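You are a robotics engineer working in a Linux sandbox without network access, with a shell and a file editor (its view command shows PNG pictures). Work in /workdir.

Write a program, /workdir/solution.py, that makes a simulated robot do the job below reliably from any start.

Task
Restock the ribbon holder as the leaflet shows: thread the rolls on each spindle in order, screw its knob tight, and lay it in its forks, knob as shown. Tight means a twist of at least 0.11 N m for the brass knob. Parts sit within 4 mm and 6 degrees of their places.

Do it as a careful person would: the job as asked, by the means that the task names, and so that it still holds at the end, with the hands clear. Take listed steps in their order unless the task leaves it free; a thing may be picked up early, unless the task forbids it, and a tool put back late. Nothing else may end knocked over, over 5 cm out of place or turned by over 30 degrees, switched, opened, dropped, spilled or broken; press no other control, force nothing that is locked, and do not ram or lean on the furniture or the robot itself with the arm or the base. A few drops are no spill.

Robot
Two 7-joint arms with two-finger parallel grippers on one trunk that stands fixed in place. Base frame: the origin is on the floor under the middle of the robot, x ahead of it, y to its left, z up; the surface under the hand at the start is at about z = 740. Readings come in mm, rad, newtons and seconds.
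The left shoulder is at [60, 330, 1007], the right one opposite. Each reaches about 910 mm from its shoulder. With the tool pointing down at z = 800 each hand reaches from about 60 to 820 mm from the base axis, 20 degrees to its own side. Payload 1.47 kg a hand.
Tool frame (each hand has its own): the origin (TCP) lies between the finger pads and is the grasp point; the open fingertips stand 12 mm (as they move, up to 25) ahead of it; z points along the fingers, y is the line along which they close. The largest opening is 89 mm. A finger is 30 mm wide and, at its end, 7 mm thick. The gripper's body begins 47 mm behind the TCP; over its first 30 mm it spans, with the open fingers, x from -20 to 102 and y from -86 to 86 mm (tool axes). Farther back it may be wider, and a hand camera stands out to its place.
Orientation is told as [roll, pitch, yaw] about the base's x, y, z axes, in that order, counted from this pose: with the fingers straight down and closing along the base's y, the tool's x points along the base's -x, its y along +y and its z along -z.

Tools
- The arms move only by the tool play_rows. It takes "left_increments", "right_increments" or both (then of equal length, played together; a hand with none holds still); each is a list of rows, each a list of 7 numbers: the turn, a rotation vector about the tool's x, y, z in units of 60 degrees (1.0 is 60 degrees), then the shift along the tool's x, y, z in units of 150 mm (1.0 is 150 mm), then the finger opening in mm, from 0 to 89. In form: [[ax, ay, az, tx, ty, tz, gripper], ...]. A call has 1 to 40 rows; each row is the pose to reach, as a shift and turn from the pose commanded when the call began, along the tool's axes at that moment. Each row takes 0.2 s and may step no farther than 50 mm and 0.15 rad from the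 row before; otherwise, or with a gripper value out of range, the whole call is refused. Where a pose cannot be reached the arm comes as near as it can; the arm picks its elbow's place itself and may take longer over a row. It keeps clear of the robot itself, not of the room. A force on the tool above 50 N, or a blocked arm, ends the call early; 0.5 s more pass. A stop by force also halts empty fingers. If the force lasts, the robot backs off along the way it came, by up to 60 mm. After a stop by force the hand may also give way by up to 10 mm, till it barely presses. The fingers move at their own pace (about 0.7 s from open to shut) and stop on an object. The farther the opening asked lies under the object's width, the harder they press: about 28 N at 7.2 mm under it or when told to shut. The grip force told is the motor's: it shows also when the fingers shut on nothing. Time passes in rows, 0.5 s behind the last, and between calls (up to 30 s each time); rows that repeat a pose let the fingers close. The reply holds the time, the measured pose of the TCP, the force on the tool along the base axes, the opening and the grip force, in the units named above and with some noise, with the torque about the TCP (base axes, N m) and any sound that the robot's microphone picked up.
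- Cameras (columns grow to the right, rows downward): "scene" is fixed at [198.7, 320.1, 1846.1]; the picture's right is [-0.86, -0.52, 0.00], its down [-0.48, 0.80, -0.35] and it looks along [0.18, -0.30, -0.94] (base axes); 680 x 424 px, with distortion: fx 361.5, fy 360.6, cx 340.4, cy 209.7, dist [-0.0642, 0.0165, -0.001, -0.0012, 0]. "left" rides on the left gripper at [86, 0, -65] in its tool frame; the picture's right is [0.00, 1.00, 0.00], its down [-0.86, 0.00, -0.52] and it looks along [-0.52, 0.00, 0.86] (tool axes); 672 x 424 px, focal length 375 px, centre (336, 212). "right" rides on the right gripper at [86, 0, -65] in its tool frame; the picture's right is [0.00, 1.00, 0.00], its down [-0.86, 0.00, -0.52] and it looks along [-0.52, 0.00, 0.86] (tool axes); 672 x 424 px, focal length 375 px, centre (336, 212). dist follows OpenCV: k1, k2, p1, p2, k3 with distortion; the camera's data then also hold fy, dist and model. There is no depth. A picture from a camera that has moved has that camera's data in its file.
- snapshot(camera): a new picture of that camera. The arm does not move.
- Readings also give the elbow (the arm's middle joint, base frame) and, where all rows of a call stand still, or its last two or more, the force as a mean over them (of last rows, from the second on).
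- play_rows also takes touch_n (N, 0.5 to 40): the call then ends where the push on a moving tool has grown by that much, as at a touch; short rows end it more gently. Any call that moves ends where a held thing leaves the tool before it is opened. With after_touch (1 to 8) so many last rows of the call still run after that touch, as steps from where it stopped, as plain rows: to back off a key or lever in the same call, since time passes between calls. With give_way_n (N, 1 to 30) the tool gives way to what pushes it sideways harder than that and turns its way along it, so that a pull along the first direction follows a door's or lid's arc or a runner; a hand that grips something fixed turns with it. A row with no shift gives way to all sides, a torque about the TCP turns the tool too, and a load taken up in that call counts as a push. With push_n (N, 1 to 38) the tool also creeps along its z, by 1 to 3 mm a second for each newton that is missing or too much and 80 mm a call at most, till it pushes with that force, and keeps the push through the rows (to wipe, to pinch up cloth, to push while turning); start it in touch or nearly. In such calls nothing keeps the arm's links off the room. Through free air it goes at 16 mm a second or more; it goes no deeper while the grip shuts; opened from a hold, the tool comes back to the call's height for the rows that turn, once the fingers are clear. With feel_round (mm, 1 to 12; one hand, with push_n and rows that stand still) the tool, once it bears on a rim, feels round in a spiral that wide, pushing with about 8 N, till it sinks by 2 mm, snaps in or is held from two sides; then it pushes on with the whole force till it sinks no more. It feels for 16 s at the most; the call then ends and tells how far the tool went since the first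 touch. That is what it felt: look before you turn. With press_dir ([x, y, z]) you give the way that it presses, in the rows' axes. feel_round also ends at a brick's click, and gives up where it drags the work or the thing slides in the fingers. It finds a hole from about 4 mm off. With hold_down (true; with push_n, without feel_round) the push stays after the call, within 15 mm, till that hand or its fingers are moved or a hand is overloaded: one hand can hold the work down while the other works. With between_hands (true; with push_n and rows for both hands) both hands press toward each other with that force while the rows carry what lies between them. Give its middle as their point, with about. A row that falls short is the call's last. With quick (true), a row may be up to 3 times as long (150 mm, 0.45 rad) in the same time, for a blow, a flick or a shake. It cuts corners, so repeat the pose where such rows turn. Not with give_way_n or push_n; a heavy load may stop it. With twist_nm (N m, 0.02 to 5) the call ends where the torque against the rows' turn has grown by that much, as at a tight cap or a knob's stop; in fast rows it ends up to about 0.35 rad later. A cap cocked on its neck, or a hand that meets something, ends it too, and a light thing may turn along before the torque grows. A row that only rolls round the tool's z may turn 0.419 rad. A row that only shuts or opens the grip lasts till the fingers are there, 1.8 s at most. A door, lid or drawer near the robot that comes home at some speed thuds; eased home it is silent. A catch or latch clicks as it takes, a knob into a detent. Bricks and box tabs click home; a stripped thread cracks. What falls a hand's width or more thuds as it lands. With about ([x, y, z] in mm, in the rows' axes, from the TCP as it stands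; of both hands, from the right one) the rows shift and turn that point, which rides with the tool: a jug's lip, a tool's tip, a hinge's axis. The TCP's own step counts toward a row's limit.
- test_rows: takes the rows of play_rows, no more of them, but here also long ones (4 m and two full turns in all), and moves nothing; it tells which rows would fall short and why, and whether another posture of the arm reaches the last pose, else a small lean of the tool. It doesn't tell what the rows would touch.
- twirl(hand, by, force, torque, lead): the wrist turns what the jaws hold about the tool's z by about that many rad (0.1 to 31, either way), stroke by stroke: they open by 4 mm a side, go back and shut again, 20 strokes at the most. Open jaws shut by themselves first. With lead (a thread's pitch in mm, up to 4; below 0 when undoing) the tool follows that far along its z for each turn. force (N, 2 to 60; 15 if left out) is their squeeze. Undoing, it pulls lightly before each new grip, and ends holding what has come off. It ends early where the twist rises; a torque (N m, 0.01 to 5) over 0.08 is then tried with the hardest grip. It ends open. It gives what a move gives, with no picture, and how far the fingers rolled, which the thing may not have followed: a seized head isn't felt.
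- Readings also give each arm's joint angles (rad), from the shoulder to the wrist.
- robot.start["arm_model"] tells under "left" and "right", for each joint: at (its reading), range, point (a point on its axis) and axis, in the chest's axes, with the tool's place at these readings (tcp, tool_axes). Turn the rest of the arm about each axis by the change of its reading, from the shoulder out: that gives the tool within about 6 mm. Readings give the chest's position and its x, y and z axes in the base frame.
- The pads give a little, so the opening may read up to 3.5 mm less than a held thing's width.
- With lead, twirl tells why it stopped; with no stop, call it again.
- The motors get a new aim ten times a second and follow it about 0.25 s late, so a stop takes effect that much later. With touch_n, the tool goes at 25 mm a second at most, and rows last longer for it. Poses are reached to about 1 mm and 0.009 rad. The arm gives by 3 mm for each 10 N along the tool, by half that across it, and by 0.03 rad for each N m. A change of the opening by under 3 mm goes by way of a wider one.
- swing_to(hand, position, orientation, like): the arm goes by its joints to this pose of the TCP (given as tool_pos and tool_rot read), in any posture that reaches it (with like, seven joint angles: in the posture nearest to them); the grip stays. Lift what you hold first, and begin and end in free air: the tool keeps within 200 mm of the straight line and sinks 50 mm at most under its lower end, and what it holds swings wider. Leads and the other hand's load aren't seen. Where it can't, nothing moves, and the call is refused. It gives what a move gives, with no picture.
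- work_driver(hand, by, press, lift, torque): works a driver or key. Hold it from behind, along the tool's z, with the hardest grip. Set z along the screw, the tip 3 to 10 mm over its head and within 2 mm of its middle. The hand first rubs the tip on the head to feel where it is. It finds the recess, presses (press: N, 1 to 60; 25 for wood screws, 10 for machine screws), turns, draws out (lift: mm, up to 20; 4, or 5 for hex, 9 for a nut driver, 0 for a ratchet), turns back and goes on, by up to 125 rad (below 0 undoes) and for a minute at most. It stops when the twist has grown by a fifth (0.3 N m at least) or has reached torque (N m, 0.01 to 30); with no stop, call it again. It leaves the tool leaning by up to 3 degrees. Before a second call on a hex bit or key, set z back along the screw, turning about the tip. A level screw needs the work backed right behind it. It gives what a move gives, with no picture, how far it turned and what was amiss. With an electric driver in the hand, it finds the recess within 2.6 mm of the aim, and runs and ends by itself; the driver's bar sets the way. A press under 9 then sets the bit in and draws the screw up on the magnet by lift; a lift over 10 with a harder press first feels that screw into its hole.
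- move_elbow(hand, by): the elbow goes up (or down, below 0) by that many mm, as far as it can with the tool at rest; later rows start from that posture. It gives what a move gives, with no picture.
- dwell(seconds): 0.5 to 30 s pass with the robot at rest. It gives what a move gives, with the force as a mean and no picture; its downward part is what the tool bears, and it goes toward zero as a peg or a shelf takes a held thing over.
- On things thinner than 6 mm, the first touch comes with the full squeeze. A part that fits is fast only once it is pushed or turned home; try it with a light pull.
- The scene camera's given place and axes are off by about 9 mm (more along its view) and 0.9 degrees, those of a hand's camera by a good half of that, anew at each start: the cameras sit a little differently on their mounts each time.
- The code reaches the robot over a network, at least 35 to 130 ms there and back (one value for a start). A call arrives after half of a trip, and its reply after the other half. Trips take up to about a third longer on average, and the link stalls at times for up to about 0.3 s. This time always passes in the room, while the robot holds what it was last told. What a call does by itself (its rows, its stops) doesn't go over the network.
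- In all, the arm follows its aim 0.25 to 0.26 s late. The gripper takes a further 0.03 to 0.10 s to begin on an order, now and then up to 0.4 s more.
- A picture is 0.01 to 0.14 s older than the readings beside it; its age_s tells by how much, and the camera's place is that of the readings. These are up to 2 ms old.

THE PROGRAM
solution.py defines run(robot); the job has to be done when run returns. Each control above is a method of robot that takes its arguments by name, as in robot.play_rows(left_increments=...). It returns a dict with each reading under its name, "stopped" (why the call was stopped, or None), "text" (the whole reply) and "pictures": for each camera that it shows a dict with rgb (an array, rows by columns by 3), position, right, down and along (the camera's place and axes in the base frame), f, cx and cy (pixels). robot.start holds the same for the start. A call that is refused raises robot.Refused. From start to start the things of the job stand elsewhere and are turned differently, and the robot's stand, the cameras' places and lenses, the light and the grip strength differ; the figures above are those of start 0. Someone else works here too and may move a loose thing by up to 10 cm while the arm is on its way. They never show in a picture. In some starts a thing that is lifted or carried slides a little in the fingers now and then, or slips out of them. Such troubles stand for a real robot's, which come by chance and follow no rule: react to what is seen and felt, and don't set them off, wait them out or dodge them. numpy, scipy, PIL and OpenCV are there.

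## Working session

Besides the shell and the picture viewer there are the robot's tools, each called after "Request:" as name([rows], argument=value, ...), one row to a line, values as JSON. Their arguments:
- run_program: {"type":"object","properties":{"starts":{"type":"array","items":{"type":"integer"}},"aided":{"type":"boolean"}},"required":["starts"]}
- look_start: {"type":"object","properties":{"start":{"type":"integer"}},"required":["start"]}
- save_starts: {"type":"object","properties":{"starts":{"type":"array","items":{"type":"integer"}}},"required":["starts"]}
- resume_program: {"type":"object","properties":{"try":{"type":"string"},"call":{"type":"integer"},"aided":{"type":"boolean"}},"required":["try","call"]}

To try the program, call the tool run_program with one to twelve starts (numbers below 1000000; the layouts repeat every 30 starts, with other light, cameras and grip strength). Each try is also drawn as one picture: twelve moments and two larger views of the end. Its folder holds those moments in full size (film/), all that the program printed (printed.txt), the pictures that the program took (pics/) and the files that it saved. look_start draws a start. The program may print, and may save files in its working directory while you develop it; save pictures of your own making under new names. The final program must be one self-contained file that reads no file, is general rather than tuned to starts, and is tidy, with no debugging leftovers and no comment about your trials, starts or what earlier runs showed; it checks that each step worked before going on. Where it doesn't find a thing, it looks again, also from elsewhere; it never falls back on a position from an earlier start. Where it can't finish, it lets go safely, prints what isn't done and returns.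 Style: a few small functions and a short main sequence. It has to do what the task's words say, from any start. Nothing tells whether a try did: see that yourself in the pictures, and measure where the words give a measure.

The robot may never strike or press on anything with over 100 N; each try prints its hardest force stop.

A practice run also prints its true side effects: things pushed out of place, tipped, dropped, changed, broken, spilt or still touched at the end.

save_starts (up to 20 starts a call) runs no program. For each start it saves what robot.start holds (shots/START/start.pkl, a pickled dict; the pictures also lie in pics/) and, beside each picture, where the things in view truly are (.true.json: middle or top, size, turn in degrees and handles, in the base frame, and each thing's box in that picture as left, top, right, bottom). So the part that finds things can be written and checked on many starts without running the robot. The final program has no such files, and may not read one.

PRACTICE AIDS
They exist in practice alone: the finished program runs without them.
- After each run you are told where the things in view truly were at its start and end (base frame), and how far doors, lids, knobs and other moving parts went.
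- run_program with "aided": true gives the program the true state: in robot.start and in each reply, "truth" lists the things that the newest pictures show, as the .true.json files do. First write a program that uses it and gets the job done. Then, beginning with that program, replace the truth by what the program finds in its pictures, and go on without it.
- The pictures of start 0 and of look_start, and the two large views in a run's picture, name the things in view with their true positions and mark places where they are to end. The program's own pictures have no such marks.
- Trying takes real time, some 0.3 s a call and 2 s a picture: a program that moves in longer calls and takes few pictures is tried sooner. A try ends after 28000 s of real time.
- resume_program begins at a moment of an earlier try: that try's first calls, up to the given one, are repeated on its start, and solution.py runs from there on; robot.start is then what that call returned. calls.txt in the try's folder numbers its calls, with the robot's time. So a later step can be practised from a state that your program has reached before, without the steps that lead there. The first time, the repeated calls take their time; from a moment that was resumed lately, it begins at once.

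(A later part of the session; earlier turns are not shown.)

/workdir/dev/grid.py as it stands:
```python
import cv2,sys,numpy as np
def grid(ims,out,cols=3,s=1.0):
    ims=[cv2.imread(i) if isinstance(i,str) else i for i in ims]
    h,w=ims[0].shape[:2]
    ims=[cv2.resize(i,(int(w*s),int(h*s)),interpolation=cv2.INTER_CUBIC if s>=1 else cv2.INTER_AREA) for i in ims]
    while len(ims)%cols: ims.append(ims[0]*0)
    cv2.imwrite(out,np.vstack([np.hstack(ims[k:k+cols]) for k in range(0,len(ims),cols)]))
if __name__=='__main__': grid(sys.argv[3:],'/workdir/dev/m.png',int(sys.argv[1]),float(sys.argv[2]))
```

View /workdir/dev/m.png

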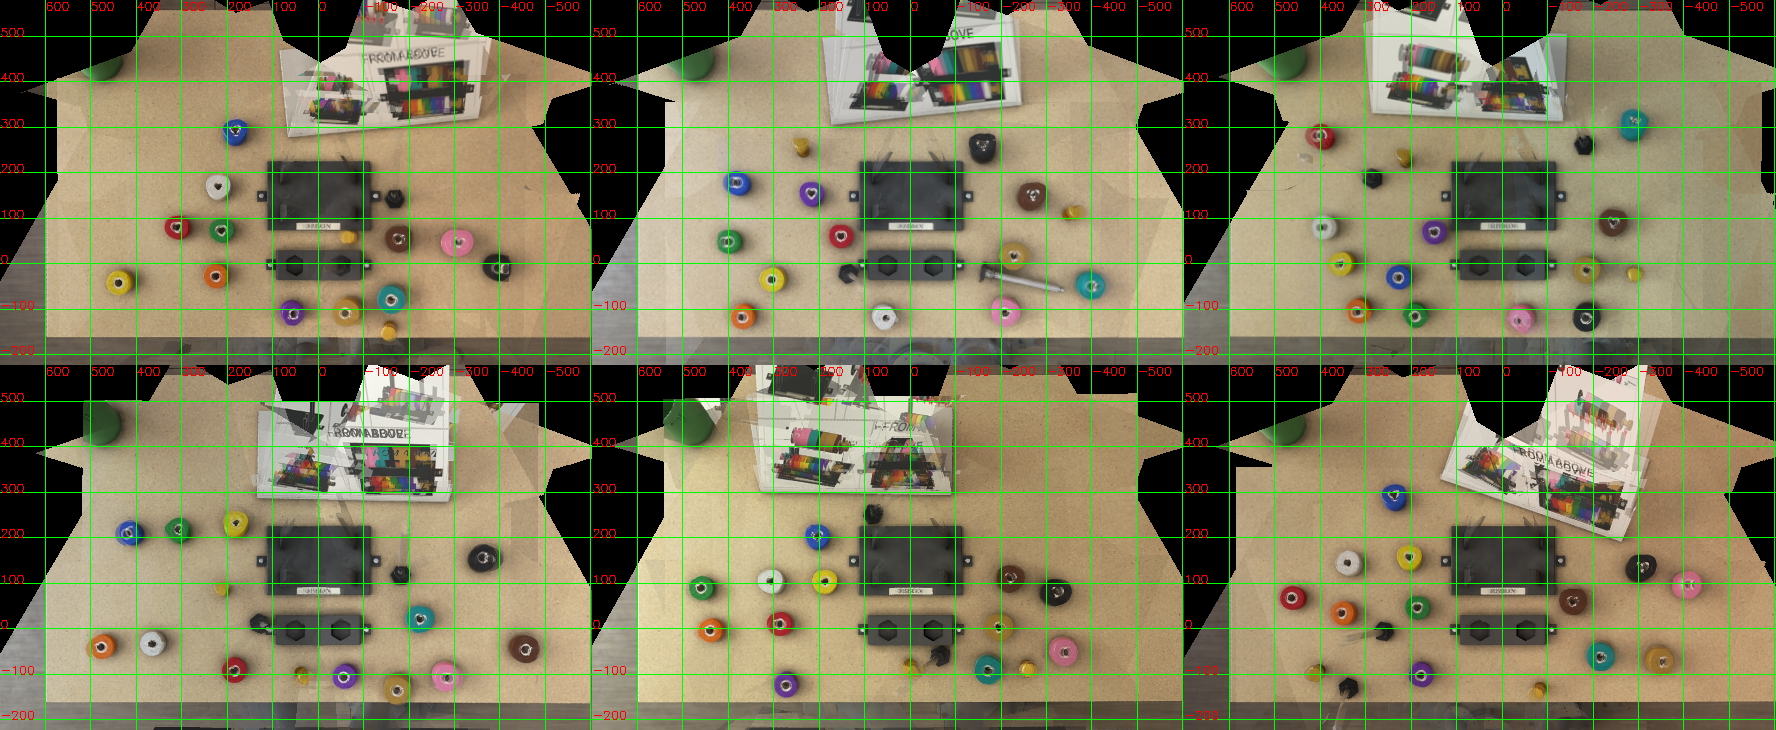

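```bash
cd /workdir; ls; ls src dev runs; wc -l src/*.py; cat src/a_motion.py
```

```text
dev
pics
runs
shots
solution.py
src
start0
dev:
a1.py
base.py
bench.pkl
cal.pkl
cal1.py
cal3.pkl
col.pkl
geo.py
grid.py
kin.py
lib.py
m.png
m1.png
m2.png
m2.py
m3.py
mont.py
reach.py
show.py
t1.py
t10.py
t11.py
t2.py
t3.py
t4.py
t5.py
t6.py
t7.py
t8.py
t9.py
v1.py
v2.py
v3.py
v4.py
v5.py
v6.py
v7.py
z.png

runs:
002_start1
004_start3
005_start3
006_start3
007_start3
008_start3
009_start3
010_start3
011_start3
012_start3
013_start13
014_start13
015_start11
015_start13
015_start15
015_start2
015_start24
015_start26
015_start29
015_start30
015_start31
015_start33
015_start35
015_start4
016_start11
016_start15
016_start24
016_start26
016_start36
016_start37
016_start38
016_start39
016_start4

src:
a_motion.py
b2_parts.py
b_vision.py
c_bench.py
  113 src/a_motion.py
  112 src/b2_parts.py
  135 src/b_vision.py
   48 src/c_bench.py
  408 total
import numpy as np
import cv2
from scipy.optimize import least_squares, linear_sum_assignment, minimize
from scipy.spatial.transform import Rotation as Rot

X, Y, Z = np.eye(3)
DOWN = np.diag([-1.0, 1.0, -1.0])


def unit(v):
    return np.asarray(v, float) / np.linalg.norm(v)


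def turn(axis, degrees):
    return Rot.from_rotvec(np.radians(degrees) * np.asarray(axis, float)).as_matrix()


def upright(axis):
    """The least rotation that takes the base's z to this axis."""
    side = np.cross(Z, axis)
    size = np.linalg.norm(side)
    return turn(side / size if size > 1e-9 else X, np.degrees(np.arctan2(size, axis[2])))


def frame(point, axes=np.eye(3)):
    pose = np.eye(4)
    pose[:3, :3], pose[:3, 3] = axes, point
    return pose


def place(pose, points):
    return np.asarray(points, float) @ pose[:3, :3].T + pose[:3, 3]


def shifted(pose, by):
    return frame(pose[:3, 3] + by, pose[:3, :3])


def tool(heading, tilt):
    """Tool axes with the camera toward this heading, and raised by this tilt (degrees)."""
    return turn(Z, heading - 180) @ turn(Y, tilt) @ DOWN


def wrap(degrees):
    return (degrees + 180) % 360 - 180


class Arm:
    def __init__(self, robot, side):
        self.robot, self.side = robot, side
        model = robot.start["arm_model"][side]
        self.shoulder = np.add(model["point"][0], robot.start["chest position"])
        self.roll_sign = np.sign(np.dot(model["axis"][6], model["tool_axes"][2]))
        self.opening = 89
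        self.read(robot.start)
        self.aim = self.pose

    def read(self, reply):
        get = lambda name: reply[f"{self.side}_{name}"]
        self.pose = frame(get("tool_pos"), Rot.from_euler("xyz", get("tool_rot")).as_matrix() @ DOWN)
        self.gap, self.joints, self.stopped = get("finger_gap"), get("joint angles"), reply["stopped"]
        self.reply = reply

    def stretch(self, pose):
        """The distance from shoulder to wrist that a pose needs."""
        wrist = (place(pose, [0, 0, -247]) - self.shoulder) @ pose[:3, :3]
        return np.hypot(np.hypot(wrist[0], wrist[1]) - 76, wrist[2])

    def polar(self, pose):
        """A pose as distance, bearing and height from the shoulder, the tool's lean and its twist."""
        x, y, z = pose[:3, 3] - self.shoulder
        bearing = np.degrees(np.arctan2(y, x))
        axes = turn(Z, -bearing) @ pose[:3, :3]
        lean = upright(-axes[:, 2])
        camera = lean.T @ axes[:, 0]
        return np.array([np.hypot(x, y), bearing, z, *Rot.from_matrix(lean).as_rotvec()[:2],
                         np.degrees(np.arctan2(camera[1], camera[0]))])

    def unpolar(self, values):
        distance, bearing, z, lean_x, lean_y, twist = values
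        outward = turn(Z, bearing)
        lean = Rot.from_rotvec([lean_x, lean_y, 0]).as_matrix()
        return frame(self.shoulder + outward @ [distance, 0, z], outward @ lean @ tool(twist, 0))

    def way(self, goal, step):
        """Poses on an arc round the shoulder to the goal, never winding the wrist up."""
        a, b = self.polar(self.aim), self.polar(goal)
        if abs(a[5]) > 120 and a[5] * self.roll_sign * self.joints[6] > 0 and abs(self.joints[6]) > 1.5:
            a[5] -= 360 * np.sign(a[5])
        d = b - a
        length = np.linalg.norm([d[0], np.radians(d[1]) * max(a[0], b[0]), d[2]])
        angle = np.linalg.norm(d[3:5]) + np.radians(abs(d[5]) + abs(d[1]))
        count = int(max(length / step, angle / 0.14)) + 1
        return [self.unpolar(a + d * k / count) for k in range(1, count + 1)]

    def play(self, poses, **options):
        """Plays poses as rows; tells whether they all ran."""
        for k in range(0, len(poses), 40):
            steps = [np.linalg.inv(self.aim) @ pose for pose in poses[k:k + 40]]
            rows = [[*Rot.from_matrix(s[:3, :3]).as_rotvec() / np.radians(60), *s[:3, 3] / 150, self.opening]
                    for s in steps]
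            self.read(self.robot.play_rows(**{self.side + "_increments": rows}, **options))
            self.aim = self.pose if self.stopped else poses[k:k + 40][-1]
            if self.stopped:
                return False
        return True

    def go(self, goal, step=40, **options):
        return self.play(self.way(goal, step) + [goal], **options)

    def grip(self, opening):
        self.opening = opening
        self.play([self.aim] * 2)
```

```bash
cd /workdir; cat src/b_vision.py src/b2_parts.py src/c_bench.py
```

```text
def finger_reach(gap):
    """How far the fingertips stand ahead of the TCP at this opening."""
    return np.sqrt(55 ** 2 - (gap / 2 - 9) ** 2) - 30


def gripper_boxes(gap):
    """The hand as boxes (low corner, high corner) in the tool frame; the first four are the fingers."""
    tip, y = finger_reach(gap), gap / 2
    boxes = [[(-15, y, tip - 18), (15, y + 8, tip)], [(-15, y, -50), (15, y + 18, tip - 18)]]
    boxes += [[(a[0], -b[1], a[2]), (b[0], -a[1], b[2])] for a, b in boxes]
    return np.array(boxes + [[(-20, -y - 42, -95), (20, y + 42, -40 - 7)], [(-30, -56, -125), (30, 56, -85)],
                             [(-46, -56, -300), (46, 56, -125)], [(30, -15, -130), (90, 15, -88)],
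                             [(76, -15, -100), (112, 15, -60)]], float)


def corners(boxes):
    picks = np.array(np.meshgrid([0, 1], [0, 1], [0, 1])).reshape(3, 8).T
    return np.where(picks, boxes[:, None, 1], boxes[:, None, 0])


def twist(pose, six):
    """A pose shifted and turned a little, along its own axes."""
    return pose @ frame(six[:3], Rot.from_rotvec(six[3:]).as_matrix())


class View:
    """A hand camera's picture; what the fingers hide is NaN."""

    def __init__(self, picture, arm):
        axes = np.array([picture["right"], picture["down"], picture["along"]]).T
        self.told, self.arm = frame(picture["position"], Rot.from_matrix(axes).as_matrix()), arm
        self.f, self.centre = picture["f"], np.array([picture["cx"], picture["cy"]]) - 0.5
        self.image = picture["rgb"].astype(np.float32)
        hidden = np.zeros(self.image.shape[:2], np.uint8)
        for box in corners(gripper_boxes(arm.gap)[:4]):
            cv2.fillConvexPoly(hidden, cv2.convexHull(self.project(place(arm.pose, box)).astype(np.int32)), 1)
        self.image[cv2.dilate(hidden, np.ones((19, 19))) > 0] = np.nan

    @property
    def pose(self):
        return twist(self.told, self.arm.mount)

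    def project(self, points, pose=None):
        pose = self.pose if pose is None else pose
        local = (points - pose[:3, 3]) @ pose[:3, :3]
        return local[..., :2] / np.maximum(local[..., 2:], 1) * self.f + self.centre

    def hit(self, point, z):
        """Where the ray through a point meets this height."""
        eye = self.pose[:3, 3]
        return eye + (point - eye) * (z - eye[2]) / (point[2] - eye[2])

    def sample(self, points, image=None):
        """The picture (or a map of its size) at a two-dimensional array of points."""
        pixels = np.clip(self.project(points), -9, 9999).astype(np.float32)
        return cv2.remap(self.image if image is None else image, pixels[..., 0], pixels[..., 1],
                         cv2.INTER_LINEAR, borderValue=(np.nan,) * 3)


def circle(radius, z, count=48):
    angles = np.linspace(0, 2 * np.pi, count, endpoint=False)
    return np.c_[radius * np.cos(angles), radius * np.sin(angles), np.full(count, z)]


def round_edge(radius, z, inward=False, facing=0):
    """Rows of point, normal toward the darker side, and which way that must face to be seen."""
    return np.c_[circle(radius, z), circle(-1 if inward else 1, 0), np.full(48, facing)]


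def find_edges(view, pose, outline, feature, reach):
    """Where the feature falls along each normal: the points, the planes through their rays, and a weight."""
    points, normals = place(pose, outline[:, :3]), outline[:, 3:6] @ pose[:3, :3].T
    eye = view.pose[:3, 3]
    pixel = np.linalg.norm(eye - pose[:3, 3]) / view.f
    steps = np.arange(-reach - pixel, reach + pixel * 1.01, pixel / 4)
    profile = feature(view.sample(points[:, None] + steps[:, None] * normals[:, None]))
    fall = np.nan_to_num(cv2.GaussianBlur(profile[:, :-6] - profile[:, 6:], (5, 1), 0))
    fall[np.isnan(profile).any(1)] = 0
    best = np.clip(fall.argmax(1), 1, fall.shape[1] - 2)
    a, b, c = (fall[np.arange(len(best)), best + k] for k in (-1, 0, 1))
    offset = steps[best + 3] + pixel / 8 * np.clip((a - c) / np.minimum(a - 2 * b + c, -1e-6), -1, 1)
    found = points + offset[:, None] * normals
    planes = np.cross(found - eye, np.cross(pose[:3, 2], normals))
    planes /= np.linalg.norm(planes, axis=1, keepdims=True)
    seen = (np.sum(normals * (eye - points), 1) * outline[:, 6] >= 0) & ~np.isnan(profile).any(1)
    return outline[seen, :3], found[seen], planes[seen], np.clip(b[seen], 0, 1) / pixel, np.full(seen.sum(), pixel)


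def trace(views, pose, outline, feature, slack, reaches=(4, 2, 1)):
    """Fits an outline to the pictures' edges, within the slack of each of the pose's six freedoms.
    Returns the pose and the share of the outline in view that lies on an edge."""
    six, slack, share = np.zeros(6), np.array(slack, float), 0
    for reach in reaches:
        parts = [find_edges(view, twist(pose, six), outline, feature, reach) for view in views]
        local, found, planes, weight, pixel = (np.concatenate(column) for column in zip(*parts))
        if len(local) < 12:
            return pose, 0
        planes_local = planes @ pose[:3, :3]
        slopes = np.c_[planes_local, np.cross(local, planes_local)] * slack
        for scale in np.geomspace(reach, 0.4 * np.median(pixel), 6):
            miss = np.sum(planes * (found - place(twist(pose, six), local)), 1)
            w = 10 * weight ** 2 / (1 + (miss / scale) ** 2) ** 2
            so_far = six / np.maximum(slack, 1e-9)
            six += slack * np.linalg.solve(slopes.T * w @ slopes + np.eye(6), slopes.T * w @ miss - so_far)
        share = np.mean((abs(miss) < 0.7 * pixel + 0.2) & (weight * pixel > 0.08)) * min(1, 2 * len(miss) / len(outline))
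    return twist(pose, six), share


def lightness(colours):
    return np.log(colours.min(-1) + 40)


def top_view(middle, half, z, step=2.0):
    xs, ys = (np.arange(-h, h + 1, step) + m for m, h in zip(middle, half))
    return np.stack(np.meshgrid(xs, ys, [z], indexing="ij"), -1)[:, :, 0]


def band_mean(image, inner, outer, step=2.0):
    """The mean over a ring round each point of a top view."""
    span = np.arange(-(outer // step), outer // step + 1) * step
    distance = np.hypot(span, span[:, None])
    kernel = ((distance >= inner) & (distance <= outer)).astype(np.float32)
    known = cv2.filter2D(np.isfinite(image).astype(np.float32), -1, kernel)
    return np.where(known > 0.6 * kernel.sum(), cv2.filter2D(np.nan_to_num(image), -1, kernel) / (known + 1e-6), np.nan)


def peaks(score, grid, floor, apart=30, most=30):
    score, found = np.nan_to_num(score, nan=-9), []
    while len(found) < most and score.max() > floor:
        point = grid[np.unravel_index(score.argmax(), score.shape)]
        found.append(point)
        score[np.linalg.norm(grid - point, axis=-1) < apart] = -9
    return found


TABLE = 740.0
# The leaflet's rolls from the hex head on, with each ribbon's colour as a share of its white core's.
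NARROW = {"red": (0.75, 0.19, 0.24), "orange": (0.92, 0.50, 0.20), "yellow": (0.94, 0.89, 0.21),
          "green": (0.22, 0.61, 0.33), "blue": (0.21, 0.38, 0.84), "purple": (0.46, 0.27, 0.73),
          "white": (0.95, 0.98, 1.00)}
WIDE = {"pink": (0.95, 0.60, 0.79), "teal": (0.16, 0.63, 0.67), "black": (0.19, 0.20, 0.22),
        "gold": (0.74, 0.62, 0.32), "brown": (0.40, 0.27, 0.22)}
COLOURS = {**NARROW, **WIDE}
# Each part as cylinders along its axis: radius, from, to.
SHAPES = {**{name: [(26, 0, 19.6)] for name in NARROW}, **{name: [(29, 0, 27.8)] for name in WIDE},
          "knob": [(14, 0, 3), (7.5, 3, 21), (16, 21, 33)],
          "spindle": [(22, 0, 7), (7.5, 7, 25), (14, 25, 28), (7, 28, 173), (4, 173, 183)]}
MOUNT_SPREAD = np.array([4, 4, 4, 0.01, 0.01, 0.01])
FLAT = (9, 9, 0, 0, 0, 0)


def height(name):
    return SHAPES[name][-1][2]


def brassiness(colours):
    return np.log((colours[..., 0] + 20) / (colours[..., 2] + 20))


def brightness(colours):
    return -np.log(colours.max(-1) + 60)


def hex_edges():
    side = [[20, y, z, 1, 0, 0, facing] for y in np.linspace(-9, 9, 8) for z, facing in ((7, -1), (0, 1))]
    side = np.array(side, float)
    return np.vstack([np.c_[side[:, :3] @ turn(Z, a).T, side[:, 3:6] @ turn(Z, a).T, side[:, 6]] for a in range(30, 390, 60)])


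def outline(name):
    """The edges by which a part is located, and the feature that falls across them."""
    if name == "knob":
        return np.r_[round_edge(16, 33, facing=-1), round_edge(16, 21, facing=1)], brassiness
    if name == "spindle":
        return hex_edges(), darkness
    second = round_edge(26, height(name), facing=-1) if name == "white" else round_edge(12.5, height(name))
    return np.r_[round_edge(7.5, height(name), inward=True), second], lightness


def ribbon_colour(view, top):
    core, ribbon = np.median(view.sample(place(top, [circle(10, 0), circle(19, 0)])), 1)
    misses = {name: np.linalg.norm(ribbon / core - colour) for name, colour in COLOURS.items()}
    name = min(misses, key=misses.get)
    return name if misses[name] < 0.3 else None


def find_rolls(view, middle, half):
    """The rolls that lie flat on the table in one picture: their poses by colour."""
    grid = top_view(middle, half, TABLE + 24)
    light = lightness(view.sample(grid))
    ring = band_mean(light, 8.5, 11.5)
    spread = np.sqrt(np.maximum(band_mean(light ** 2, 8.5, 11.5) - ring ** 2, 0))
    rolls = {}
    for point in peaks(ring - spread - band_mean(light, 0, 5), grid, 0.25):
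        name = ribbon_colour(view, frame(point))
        if name and name not in rolls:
            foot = lambda top: frame(view.hit(top, TABLE + height(name)) - height(name) * Z)
            pose, share = trace([view], foot(point), *outline(name), (9, 9, 9, 0, 0, 0), (2, 1.5, 1))
            if share > 0.75:
                rolls[name] = foot(place(pose, height(name) * Z))
    return rolls


def calibrate(arm, views, middle, half):
    """Finds how the camera sits on its mount from the rolls that its pictures show; returns their poses."""
    seen = [(view, name, place(pose, height(name) * Z)) for view in views
            for name, pose in find_rolls(view, middle, half).items()]
    names = sorted({name for _, name, _ in seen})
    tops = np.array([np.median([top for _, n, top in seen if n == name], 0) for name in names])
    seen = [(view, names.index(name), view.project(top)) for view, name, top in seen]

    def misses(x):
        arm.mount = x[:6] * MOUNT_SPREAD
        poses, points = {view: view.pose for view in views}, tops + x[6:].reshape(-1, 2) @ [X, Y]
        return np.r_[np.ravel([view.project(points[k], poses[view]) - pixel for view, k, pixel in seen]), 0.15 * x[:6]]

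    x = np.zeros(6 + 2 * len(names))
    for loss, scale in ("soft_l1", 1.0), ("cauchy", 0.25):
        x = least_squares(misses, x, loss=loss, f_scale=scale).x
    calibrate.miss = np.median(abs(misses(x))), len(seen) - len(names)
    return {name: frame([*(top[:2] + d), TABLE]) for name, top, d in zip(names, tops, x[6:].reshape(-1, 2))}


def discs(views, middle, half, z, feature, radius, floor):
    """Places where the pictures agree that a disc of this feature stands out at this height."""
    grid = top_view(middle, half, z)
    maps = [feature(view.sample(grid)) for view in views]
    scores = np.array([band_mean(m, 0.45 * radius * (feature is darkness), radius - 2) - band_mean(m, radius + 4, radius + 10) for m in maps])
    count = np.isfinite(scores).sum(0)
    mean = np.nansum(scores, 0) / np.maximum(count, 1)
    spread = np.sqrt(np.nansum((scores - mean) ** 2, 0) / np.maximum(count, 1))
    return peaks(np.where(count >= min(2, len(views)), mean - spread / 2, 0), grid, floor, most=12)


def find_knobs(views, middle, half):
    fits = [trace(views, frame([x, y, TABLE]), *outline("knob"), FLAT)
            for x, y, _ in discs(views, middle, half, TABLE + 31, brassiness, 16, 0.2)]
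    return fits


def find_spindles(views, middle, half):
    fits = [max((trace(views, frame([x, y, TABLE], turn(Z, yaw)), *outline("spindle"), (9, 9, 0, 0, 0, 0.3))
                 for yaw in (0, 20, 40)), key=lambda fit: fit[1])
            for x, y, _ in discs(views, middle, half, TABLE + 5, darkness, 20, 0.2)]
    return fits


def box_edges(middle, half, low, high, spacing=6):
    """The outline of an upright box: upper edges where the side faces away, lower edges where it is seen."""
    rows = []
    for k in 0, 1:
        along = np.arange(3 - half[1 - k], half[1 - k] - 2, spacing)
        for sign in -1, 1:
            normal = np.eye(3)[k] * sign
            line = np.r_[middle, 0] + normal * half[k] + along[:, None] * np.eye(3)[1 - k]
            rows += [[*(p + z * Z), *normal, facing] for p in line for z, facing in ((high, -1), (low, 1))]
    return np.array(rows)


def darkness(colours):
    return -np.log(np.maximum(colours[..., 0] - 0.6 * colours[..., 2], 0) + 50)


def spot_bench(view):
    """The rough frame of the socket block, from the dark pattern that it makes with the holder."""
    grid = top_view((600, 50), (400, 500), 750, 4)
    dark = darkness(view.sample(grid))
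    dark = np.nan_to_num(dark - np.nanmedian(dark))
    best = (0, None)
    for yaw in range(-30, 31, 5):
        x, y, _ = np.moveaxis(top_view((0, 0), (280, 200), 0, 4) @ turn(Z, yaw), -1, 0)
        out = np.minimum(np.maximum(abs(x) - 32, abs(y) - 94), np.maximum(abs(x - 150) - 75, abs(y) - 115))
        kernel = (out < 0) / np.sum(out < 0) - (abs(out - 14) < 10) / np.sum(abs(out - 14) < 10)
        score = cv2.filter2D(dark, -1, kernel, borderType=cv2.BORDER_CONSTANT)
        if score.max() > best[0]:
            best = score.max(), frame(grid[np.unravel_index(score.argmax(), score.shape)] - 10 * Z, turn(Z, yaw))
    return best


CAMERA, ALONG = np.array([86, 0, -65.0]), unit([-0.52, 0, 0.86])


def viewpoint(arm, target, distance, heading):
    """A pose whose camera looks down at the target, leaning only as far as the arm's reach needs."""
    side = unit(np.cross(target - arm.shoulder, Z))
    for lean in range(0, 60, 4):
        axes = turn(side, lean) @ tool(heading, 31)
        pose = frame(target - axes @ (CAMERA + distance * ALONG), axes)
        back = -axes @ ALONG
        pose = shifted(pose, back * max(0, 985 - pose[2, 3]) / back[2])
        if arm.stretch(pose) < 600:
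            break
    return pose
```

```bash
cd /workdir; cat dev/lib.py dev/t11.py dev/show.py dev/base.py
```

```text
import pickle,sys,glob,types,json,os,numpy as np,cv2
sys.path.insert(0,'/workdir/dev')
def source(): return ''.join(open(f).read() for f in sorted(glob.glob('/workdir/src/*.py')))
exec(source(),globals())
from grid import grid as montage
def truth_of(start):
    seen={}
    for c in ('scene','left','right'):
        for t in json.load(open(f'/workdir/shots/{start%30}/pics/000_{c}.true.json'))['things']: seen[(t['name'],tuple(t['centre']))]=t
    return list(seen.values())
def views_of(run):
    S=pickle.load(open(f'/workdir/runs/{run}/shots.pkl','rb')); arms={s:types.SimpleNamespace(side=s,mount=np.zeros(6)) for s in('left','right')}; V=[]
    for s in S:
        a=arms[s['cam']]; a.pose=s['pose']; a.gap=s['gap']; V.append(View(s['pic'],a)); V[-1].truth=s.get('truth')
    return V,arms
RUNS=sorted(os.path.basename(f) for f in glob.glob('/workdir/runs/016_*'))
NAMES='red orange yellow green blue purple white pink teal black gold brown'.split()
def ordered(start):
    "all things in their true order (merge of partial lists)"
    L=[json.load(open(f'/workdir/shots/{start%30}/pics/000_{c}.true.json'))['things'] for c in ('scene','left','right')]
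    for f in glob.glob(f'/workdir/runs/01[56]_start*/shots.pkl'):
        if int(f.split('start')[1].split('/')[0])%30==start%30:
            for s in pickle.load(open(f,'rb')):
                T=s['truth']
                if isinstance(T,dict): T=sum([v['things'] if isinstance(v,dict) else v for v in T.values() if isinstance(v,(list,dict))],[])
                L.append(T)
    return max(L,key=len)
def calibrated(run):
    V,arms=views_of(run)
    for s,m in pickle.load(open('/workdir/dev/cal.pkl','rb'))[run].items(): arms[s].mount=m
    return V,arms
def crop(v,c,mm=35,size=220,pts=(),img=None):
    uv=v.project(np.array(c,float)); r=mm*v.f/np.linalg.norm(v.pose[:3,3]-c); k=size/2/r
    if not(0<uv[0]<672 and 0<uv[1]<424): return None
    M=np.array([[k,0,size/2-k*uv[0]],[0,k,size/2-k*uv[1]]])
    im=cv2.warpAffine(np.nan_to_num(v.image[:,:,::-1] if img is None else img,nan=128).clip(0,255).astype(np.uint8),M,(size,size),flags=cv2.INTER_CUBIC)
    if im.ndim==2: im=cv2.cvtColor(im,cv2.COLOR_GRAY2BGR)
    for P,col in pts:
        for q in v.project(P): cv2.circle(im,tuple(int(round(x)) for x in M@[*q,1]),1,col,-1)
    return im
import pickle,time
def run(robot):
    arms={s:Arm(robot,s) for s in('left','right')}; shots=[]; t0=time.time(); log=open('log.txt','w')
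    def park(a):
        m=np.sign(a.shoulder[1]); a.go(frame([230,m*640,1100],tool(m*50,0)))
    def look(a,*args):
        T=viewpoint(a,*args); a.go(T); r=robot.snapshot(camera=a.side); shots.append(dict(cam=a.side,pic=r['pictures'][a.side],truth=r.get('truth'),pose=a.pose,gap=a.gap))
        print(a.side,a.reply['t'],T[:3,3].round(),(a.pose[:3,3]-T[:3,3]).round(1),np.round(a.joints,2),a.stopped,file=log,flush=True); a.mount=np.zeros(6)
        return View(r['pictures'][a.side],a)
    park(arms['right'])
    sc,B=spot_bench(look(arms['left'],np.array([600,100,750]),560,0)); print(round(sc,2),B[:2,3],B[1,0].round(2))
    for s,a in arms.items():
        m=np.sign(a.shoulder[1])
        for x,y,d,h in [(60,290,500,60),(20,170,320,85),(80,110,330,0),(20,170,320,-85),(60,230,500,-70)]:
            look(a,place(B,[x,m*y,20]),d,m*h)
        park(a)
    pickle.dump(shots,open('shots.pkl','wb'))
import pickle,cv2,numpy as np,sys
sys.path.insert(0,'/workdir/dev')
from grid import grid
# show.py cols scale run:i,j,k run:...
ims=[]
for a in sys.argv[3:]:
    run,_,ids=a.partition(':'); S=pickle.load(open(f'/workdir/runs/{run}/shots.pkl','rb'))
    for i in ([int(k) for k in ids.split(',')] if ids else range(len(S))):
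        im=S[i]['pic']['rgb'][:,:,::-1].copy(); cv2.putText(im,f'{run[4:]}:{i}',(4,18),0,.6,(0,255,255),2); ims.append(im)
grid(ims,'/workdir/dev/m.png',int(sys.argv[1]),float(sys.argv[2]))
import numpy as np, pickle, time
from scipy.spatial.transform import Rotation as Rot
R0=np.diag([-1.,1,-1]); Z=np.array([0,0,1.])
def tool(head,tilt=0,roll=0):
    "head: direction of camera, deg; tilt>0: camera side goes up"
    return Rot.from_euler('ZYX',[head-180,tilt,roll],degrees=True).as_matrix()@R0
class D:
    def __init__(s,robot):
        s.r=robot; s.st=robot.start; s.g={h:s.st[h+'_finger_gap'] if s.st[h+'_finger_force']<3 else 0 for h in ('left','right')}; s.shots=[]
        s.g={h:min(89,v) for h,v in s.g.items()}; s.cmd={h:s.pose(h) for h in s.g}; s.log=[]
    def pose(s,h): return np.array(s.st[h+'_tool_pos']), Rot.from_euler('xyz',s.st[h+'_tool_rot']).as_matrix()@R0
    def show(s,h,tag='',tgt=None):
        st=s.st; p,R=s.pose(h); e=''
        if tgt: e=f'err {(p-tgt[0]).round(1)} {(Rot.from_matrix(R@tgt[1].T).as_rotvec()*1000).round(0)}'
        print(tag,'t',st['t'],h[0],st[h+'_tool_pos'],e,'F',st[h+'_force'],'gap',st[h+'_finger_gap'],st[h+'_finger_force'])
        for l in st['text'].split('\n'):
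            if not l.startswith(('t:','left_','right_','chest','left joints','right joints')): print("    >",l[:110] if l.startswith("stopped") else l[:400])
    def go(s,h,p=None,R=None,g=None,step=40,tag='',hold=1,quiet=False,**kw):
        p0,Ra=s.cmd[h]
        if p is None: p=p0.copy()
        if R is None: R=Ra
        p=np.array(p,float)
        if g is not None: s.g[h]=g
        d=Ra.T@(p-p0); w=Rot.from_matrix(Ra.T@R).as_rotvec()
        n=min(int(max(np.linalg.norm(d)/step,np.linalg.norm(w)/.13))+1,40-hold)
        rows=[[*(w*k/n/np.radians(60)),*(d*k/n/150),s.g[h]] for k in range(1,n+1)]
        s.st=s.r.play_rows(**{h+'_increments':rows+[rows[-1]]*hold},**kw)
        s.cmd[h]=s.pose(h) if s.st['stopped'] or 'push_n' in kw else (p,R)
        s.log.append((h,p,R,s.pose(h),s.st[h+'_joint angles'])); pickle.dump(s.log,open('log.pkl','wb'))
        if not quiet or s.st['stopped']: s.show(h,tag,(p,R))
        return s.st
    def grip(s,h,g,tag='grip'):
        s.g[h]=g; s.st=s.r.play_rows(**{h+'_increments':[[0,0,0,0,0,0,g]]*2}); s.show(h,tag)
    def call(s,h,name,**kw):
        s.st=getattr(s.r,name)(**kw); s.show(h,name)
        if name!='dwell': s.cmd[h]=s.pose(h)
    def snap(s,c):
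        r=s.r.snapshot(camera=c); s.shots.append(dict(cam=c,pic=r['pictures'][c],st={k:v for k,v in s.st.items() if k not in('pictures','truth')},truth=r.get('truth')))
        pickle.dump(s.shots,open('shots.pkl','wb')); return r
    def truth(s,c,name,near=None):
        r=s.snap(c); T=r['truth']
        if isinstance(T,dict): T=sum([v['things'] if isinstance(v,dict) else v for v in T.values() if isinstance(v,(list,dict))],[])
        for t in T:
            if name in t['name'] and (near is None or np.linalg.norm(np.array(t['centre'][:2])-near[:2])<45): print('   TRUE',{k:v for k,v in t.items() if k not in('box','size')})
def rows_of(cmd,poses,g):
    p0,Ra=cmd
    return [[*(Rot.from_matrix(Ra.T@R).as_rotvec()/np.radians(60)),*(Ra.T@(p-p0)/150),g] for p,R in poses]
def rz(a): return Rot.from_euler('z',a,degrees=True).as_matrix()
def settle(d,h,p,R,pt,tol=.4):
    for k in range(5):
        pm,Rm=d.pose(h); e=(pm+Rm@pt)-(p+R@pt); w=Rot.from_matrix(Rm@R.T).as_rotvec()
        print('    settle',e.round(2),(w*1e3).round())
        if np.linalg.norm(e[:2])<tol and abs(e[2])<1: break
        Rc=d.cmd[h][1]
        if np.linalg.norm(w)>.009: Rc=Rot.from_rotvec(-w).as_matrix()@Rc; e=pm-p
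        d.go(h,d.cmd[h][0]-e*.8,Rc,quiet=1)
def spiral(d,h,push,rad,n=30):
    p,R=d.cmd[h]; k=np.arange(1,n+1); r=rad*np.minimum(k/(n*.7),1); r[-3:]*=[.6,.3,0]; a=k*2*np.pi/8
    poses=[(p+[r[i]*np.cos(a[i]),r[i]*np.sin(a[i]),0],rz(r[i]*np.sin(a[i]*.37))@R) for i in range(n)]
    d.st=d.r.play_rows(**{h+'_increments':rows_of(d.cmd[h],poses,d.g[h])},push_n=push,press_dir=(R.T@-Z).tolist()); d.show(h,'spiral'); d.cmd[h]=d.pose(h)
def play(d,h,poses,tag='',**kw):
    d.st=d.r.play_rows(**{h+'_increments':rows_of(d.cmd[h],poses,d.g[h])},**kw); d.show(h,tag,poses[-1]); d.cmd[h]=d.pose(h) if d.st['stopped'] else poses[-1]
def seat(d,h,S,R,pt,al=8):
    "S rim centre"
    us=[np.array([np.cos(a),np.sin(a),0]) for a in np.radians(np.arange(30,390,60))]
    u=max(us,key=lambda u:u@R[:,1]); ax=np.cross(Z,u)
    def at(off,z,a):
        Q=Rot.from_rotvec(ax*np.radians(a)).as_matrix()
        return S+u*(20+off)+Z*z-Q@(u*20+R@pt),Q@R
    d.go(h,*at(-2.5,10,al),quiet=1); d.go(h,*at(-2.5,2,al),quiet=1)
    d.go(h,*at(-2.5,-6,al),step=1.5,touch_n=2,tag='touch')
    pm,Rm=d.pose(h); z=(pm+Rm@(pt+R.T@u*20))[2]-S[2]; print('   edge depth',z)
    play(d,h,[at(o,z,al) for o in (-1,.5,2)]+[at(2,z,a) for a in np.linspace(al,0,7)]+[at(2,z-1.5,0),at(0,z-2,0)],'right up')
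    d.go(h,*at(0,-15,0),step=2,touch_n=4,tag='down')
def tip(g): return 12-42.04+np.sqrt(55**2-(35.47-(89-g)/2)**2)
def grasp_pose(c,head,tilt,w):
    R=tool(head,tilt); t=np.radians(tilt); hd=np.array([np.cos(np.radians(head)),np.sin(np.radians(head)),0])
    tipc=np.array([c[0],c[1],743+15*abs(np.sin(t))])+hd*6*np.sin(t)
    return tipc-R[:,2]*tip(w),R
```

View /workdir/start0/pics/000_scene.png

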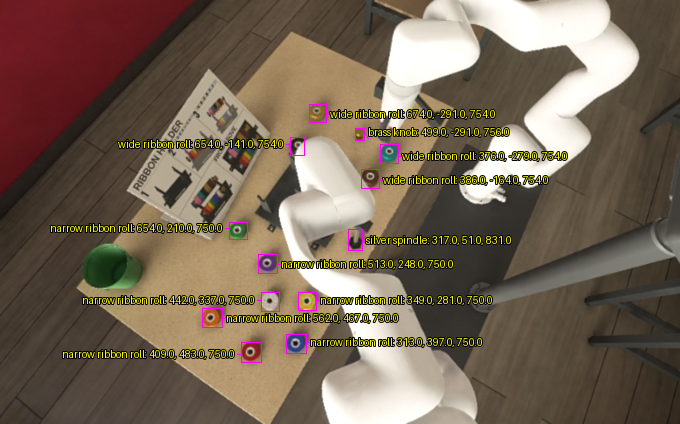

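```bash
cd /workdir; python3 dev/show.py 3 0.75 016_start15; cat dev/v5.py dev/v7.py; cat dev/grid.py; cat shots/15/pics/000_scene.true.json | head -c 2500
```

```text
from lib import *
import time
np.set_printoptions(suppress=True,linewidth=200)
out={}
for run in RUNS:
    t0=time.time();V,arms=views_of(run); T=ordered(int(run.split('start')[1])); R=[t for t in T if 'roll' in t['name']]
    B=spot_bench(V[0])[1]; mid=place(B,[80,0,0])[:2]; half=(270,540); print(run)
    for s,a in arms.items():
        rolls=calibrate(a,[v for v in V if v.arm is a],mid,half)
        E=np.array([p[:2,3]-R[NAMES.index(n)]['centre'][:2] for n,p in rolls.items()]); print('  ',s,len(rolls),np.round(calibrate.miss,2),E.mean(0).round(1),E.std(0).round(1),(a.mount/MOUNT_SPREAD).round(1))
    out[run]={s:a.mount for s,a in arms.items()}
    for name,f in(('knob',find_knobs),('spindle',find_spindles)):
        Q=[t for t in T if name in t['name']]; o=[]
        for p,sh in f(V,mid,half):
            t=min(Q,key=lambda t:np.linalg.norm(t['centre'][:2]-p[:2,3])); e=p[:2,3]-t['centre'][:2]
            o.append(f"{sh:.2f}"+(f"*{e.round(1)}"+(f"{(np.degrees(np.arctan2(p[1,0],p[0,0]))-t['yaw'])%60-30:.1f}" if name=='spindle' else '') if np.linalg.norm(e)<15 else ''))
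        print('  ',name,*o)
pickle.dump(out,open('cal.pkl','wb'))
from lib import *
np.set_printoptions(suppress=True,linewidth=200)
ims=[];out={}
for run in RUNS:
    V,arms=calibrated(run); sc,B=spot_bench(V[0]); o=[]
    for s,a in arms.items():
        v=[x for x in V if x.arm is a]
        b,sh=trace(v,B,box_edges((0,0),(32,94),0,16),darkness,(9,9,0,0,0,.1),(12,6,2,1))
        h,sh2=trace(v,B,box_edges((150,0),(75,115),0,8),darkness,(9,9,0,0,0,.1),(12,6,2,1))
        o+=[b[:2,3].round(1),round(b[1,0]*1e3,1),round(sh,2),(h-b)[:2,3].round(1),round(h[1,0]*1e3,1),round(sh2,2),'|']
        if s=='left':
            out[run]=b; res=[]
            for O,P in((box_edges((0,0),(32,94),0,16),b),(box_edges((150,0),(75,115),0,8),h)):
                for k in (0,1):
                  for fa in(-1,1):
                    Q=O[(abs(O[:,3+k])>0)&(O[:,6]==fa)]; e=[]
                    for x in v:
                        l,f,pl,w,px=find_edges(x,P,Q,darkness,3); loc=place(np.linalg.inv(P),f); e+=list((abs(loc-Q[:,:3].mean(0))-abs(l-Q[:,:3].mean(0)))[w*px>.1,k])
                    res.append(np.median(e))
    print(run,round(sc,2),*o,np.round(res,1))
    if len(ims)<6:
        g=place(out[run],top_view((180,50),(400,650),0,2.2))[::-1,::-1]; S=np.array([x.sample(g) for x in V]); im=np.nan_to_num(np.nanmedian(S,0))[:,:,::-1].astype(np.uint8).copy()
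        for x in range(-200,600,100): r=int((580-x)/2.2); cv2.line(im,(0,r),(999,r),(0,255,0)); cv2.putText(im,str(x),(0,r),0,.4,(0,0,255))
        for y in range(-600,700,100): c=int((700-y)/2.2); cv2.line(im,(c,0),(c,999),(0,255,0)); cv2.putText(im,str(y),(c,10),0,.4,(0,0,255))
        ims.append(im)
pickle.dump(out,open('bench.pkl','wb'))
montage(ims,'m.png',3)
import cv2,sys,numpy as np
def grid(ims,out,cols=3,s=1.0):
    ims=[cv2.imread(i) if isinstance(i,str) else i for i in ims]
    h,w=ims[0].shape[:2]
    ims=[cv2.resize(i,(int(w*s),int(h*s)),interpolation=cv2.INTER_CUBIC if s>=1 else cv2.INTER_AREA) for i in ims]
    while len(ims)%cols: ims.append(ims[0]*0)
    cv2.imwrite(out,np.vstack([np.hstack(ims[k:k+cols]) for k in range(0,len(ims),cols)]))
if __name__=='__main__': grid(sys.argv[3:],'/workdir/dev/m.png',int(sys.argv[1]),float(sys.argv[2]))
{"time_s": 0.0, "things": [{"name": "silver spindle", "centre": [551.0, 209.0, 831.0], "size": [40.0, 46.0, 183.0], "yaw": -164.0, "tilt": 0, "foot_top_z": [740.0, 923.0], "box": [320, 107, 337, 166]}, {"name": "narrow ribbon roll", "centre": [631.0, 225.0, 750.0], "size": [52.0, 52.0, 20.0], "yaw": -105.0, "tilt": 0, "foot_top_z": [740.0, 760.0], "box": [348, 141, 368, 160]}, {"name": "narrow ribbon roll", "centre": [460.0, 435.0, 750.0], "size": [52.0, 52.0, 20.0], "yaw": -99.0, "tilt": 0, "foot_top_z": [740.0, 760.0], "box": [281, 93, 299, 110]}, {"name": "narrow ribbon roll", "centre": [539.0, 369.0, 750.0], "size": [52.0, 52.0, 20.0], "yaw": 82.0, "tilt": 0, "foot_top_z": [740.0, 760.0], "box": [309, 107, 326, 124]}, {"name": "narrow ribbon roll", "centre": [620.0, 465.0, 750.0], "size": [52.0, 52.0, 20.0], "yaw": 165.0, "tilt": 0, "foot_top_z": [740.0, 760.0], "box": [334, 83, 352, 99]}, {"name": "narrow ribbon roll",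 "centre": [746.0, 446.0, 750.0], "size": [52.0, 52.0, 20.0], "yaw": 148.0, "tilt": 0, "foot_top_z": [740.0, 760.0], "box": [376, 85, 394, 101]}, {"name": "narrow ribbon roll", "centre": [721.0, 286.0, 750.0], "size": [52.0, 52.0, 20.0], "yaw": 38.0, "tilt": 0, "foot_top_z": [740.0, 760.0], "box": [377, 122, 396, 140]}, {"name": "narrow ribbon roll", "centre": [458.0, 130.0, 750.0], "size": [52.0, 52.0, 20.0], "yaw": -178.0, "tilt": 0, "foot_top_z": [740.0, 760.0], "box": [284, 174, 306, 193]}, {"name": "silver spindle", "centre": [536.0, -174.0, 753.0], "size": [40.0, 46.0, 183.0], "yaw": 164.0, "tilt": 95, "foot_top_z": [716.0, 790.0], "box": [331, 247, 354, 333]}, {"name": "wide ribbon roll", "centre": [473.0, -136.0, 754.0], "size": [58.0, 58.0, 28.0], "yaw": 101.0, "tilt": 0, "foot_top_z": [740.0, 768.0], "box": [295, 263, 321, 293]}, {"name": "wide ribbon roll", "centre": [528.0, -319.0, 754.0], "size": [58.0, 58.0, 28.0], "yaw": 178.0, "tilt": 0, "foot_top_z": [740.0, 768.0], "box": [328, 343, 358, 376]}, {"name": "wide ribbon roll", "centre": [818.0, -89.0, 754.0], "size": [58.0, 58.0, 28.0], "yaw": -147.0, "tilt": 0, "foot_top_z": [740.0, 768.0], "box": [443, 230, 471, 258]}, {"name": "wide ribbon roll", "centre": [590.0, -153.0, 754.0], "size": [58.0, 58.0, 28.0], "yaw": 93.0, "tilt": 0, "foot_top_z": [740.0, 768.0], "box": [349, 265, 376, 294]}, {"name": "wide ribbon roll", "centre": [716.0, -191.0, 754.0], "size": [58.0, 58.0, 28.0], "yaw": 117.0, "tilt": 0, "foot_top_z": [740.0, 768.0], "box": [409, 275, 438, 304]}, {"name":
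```

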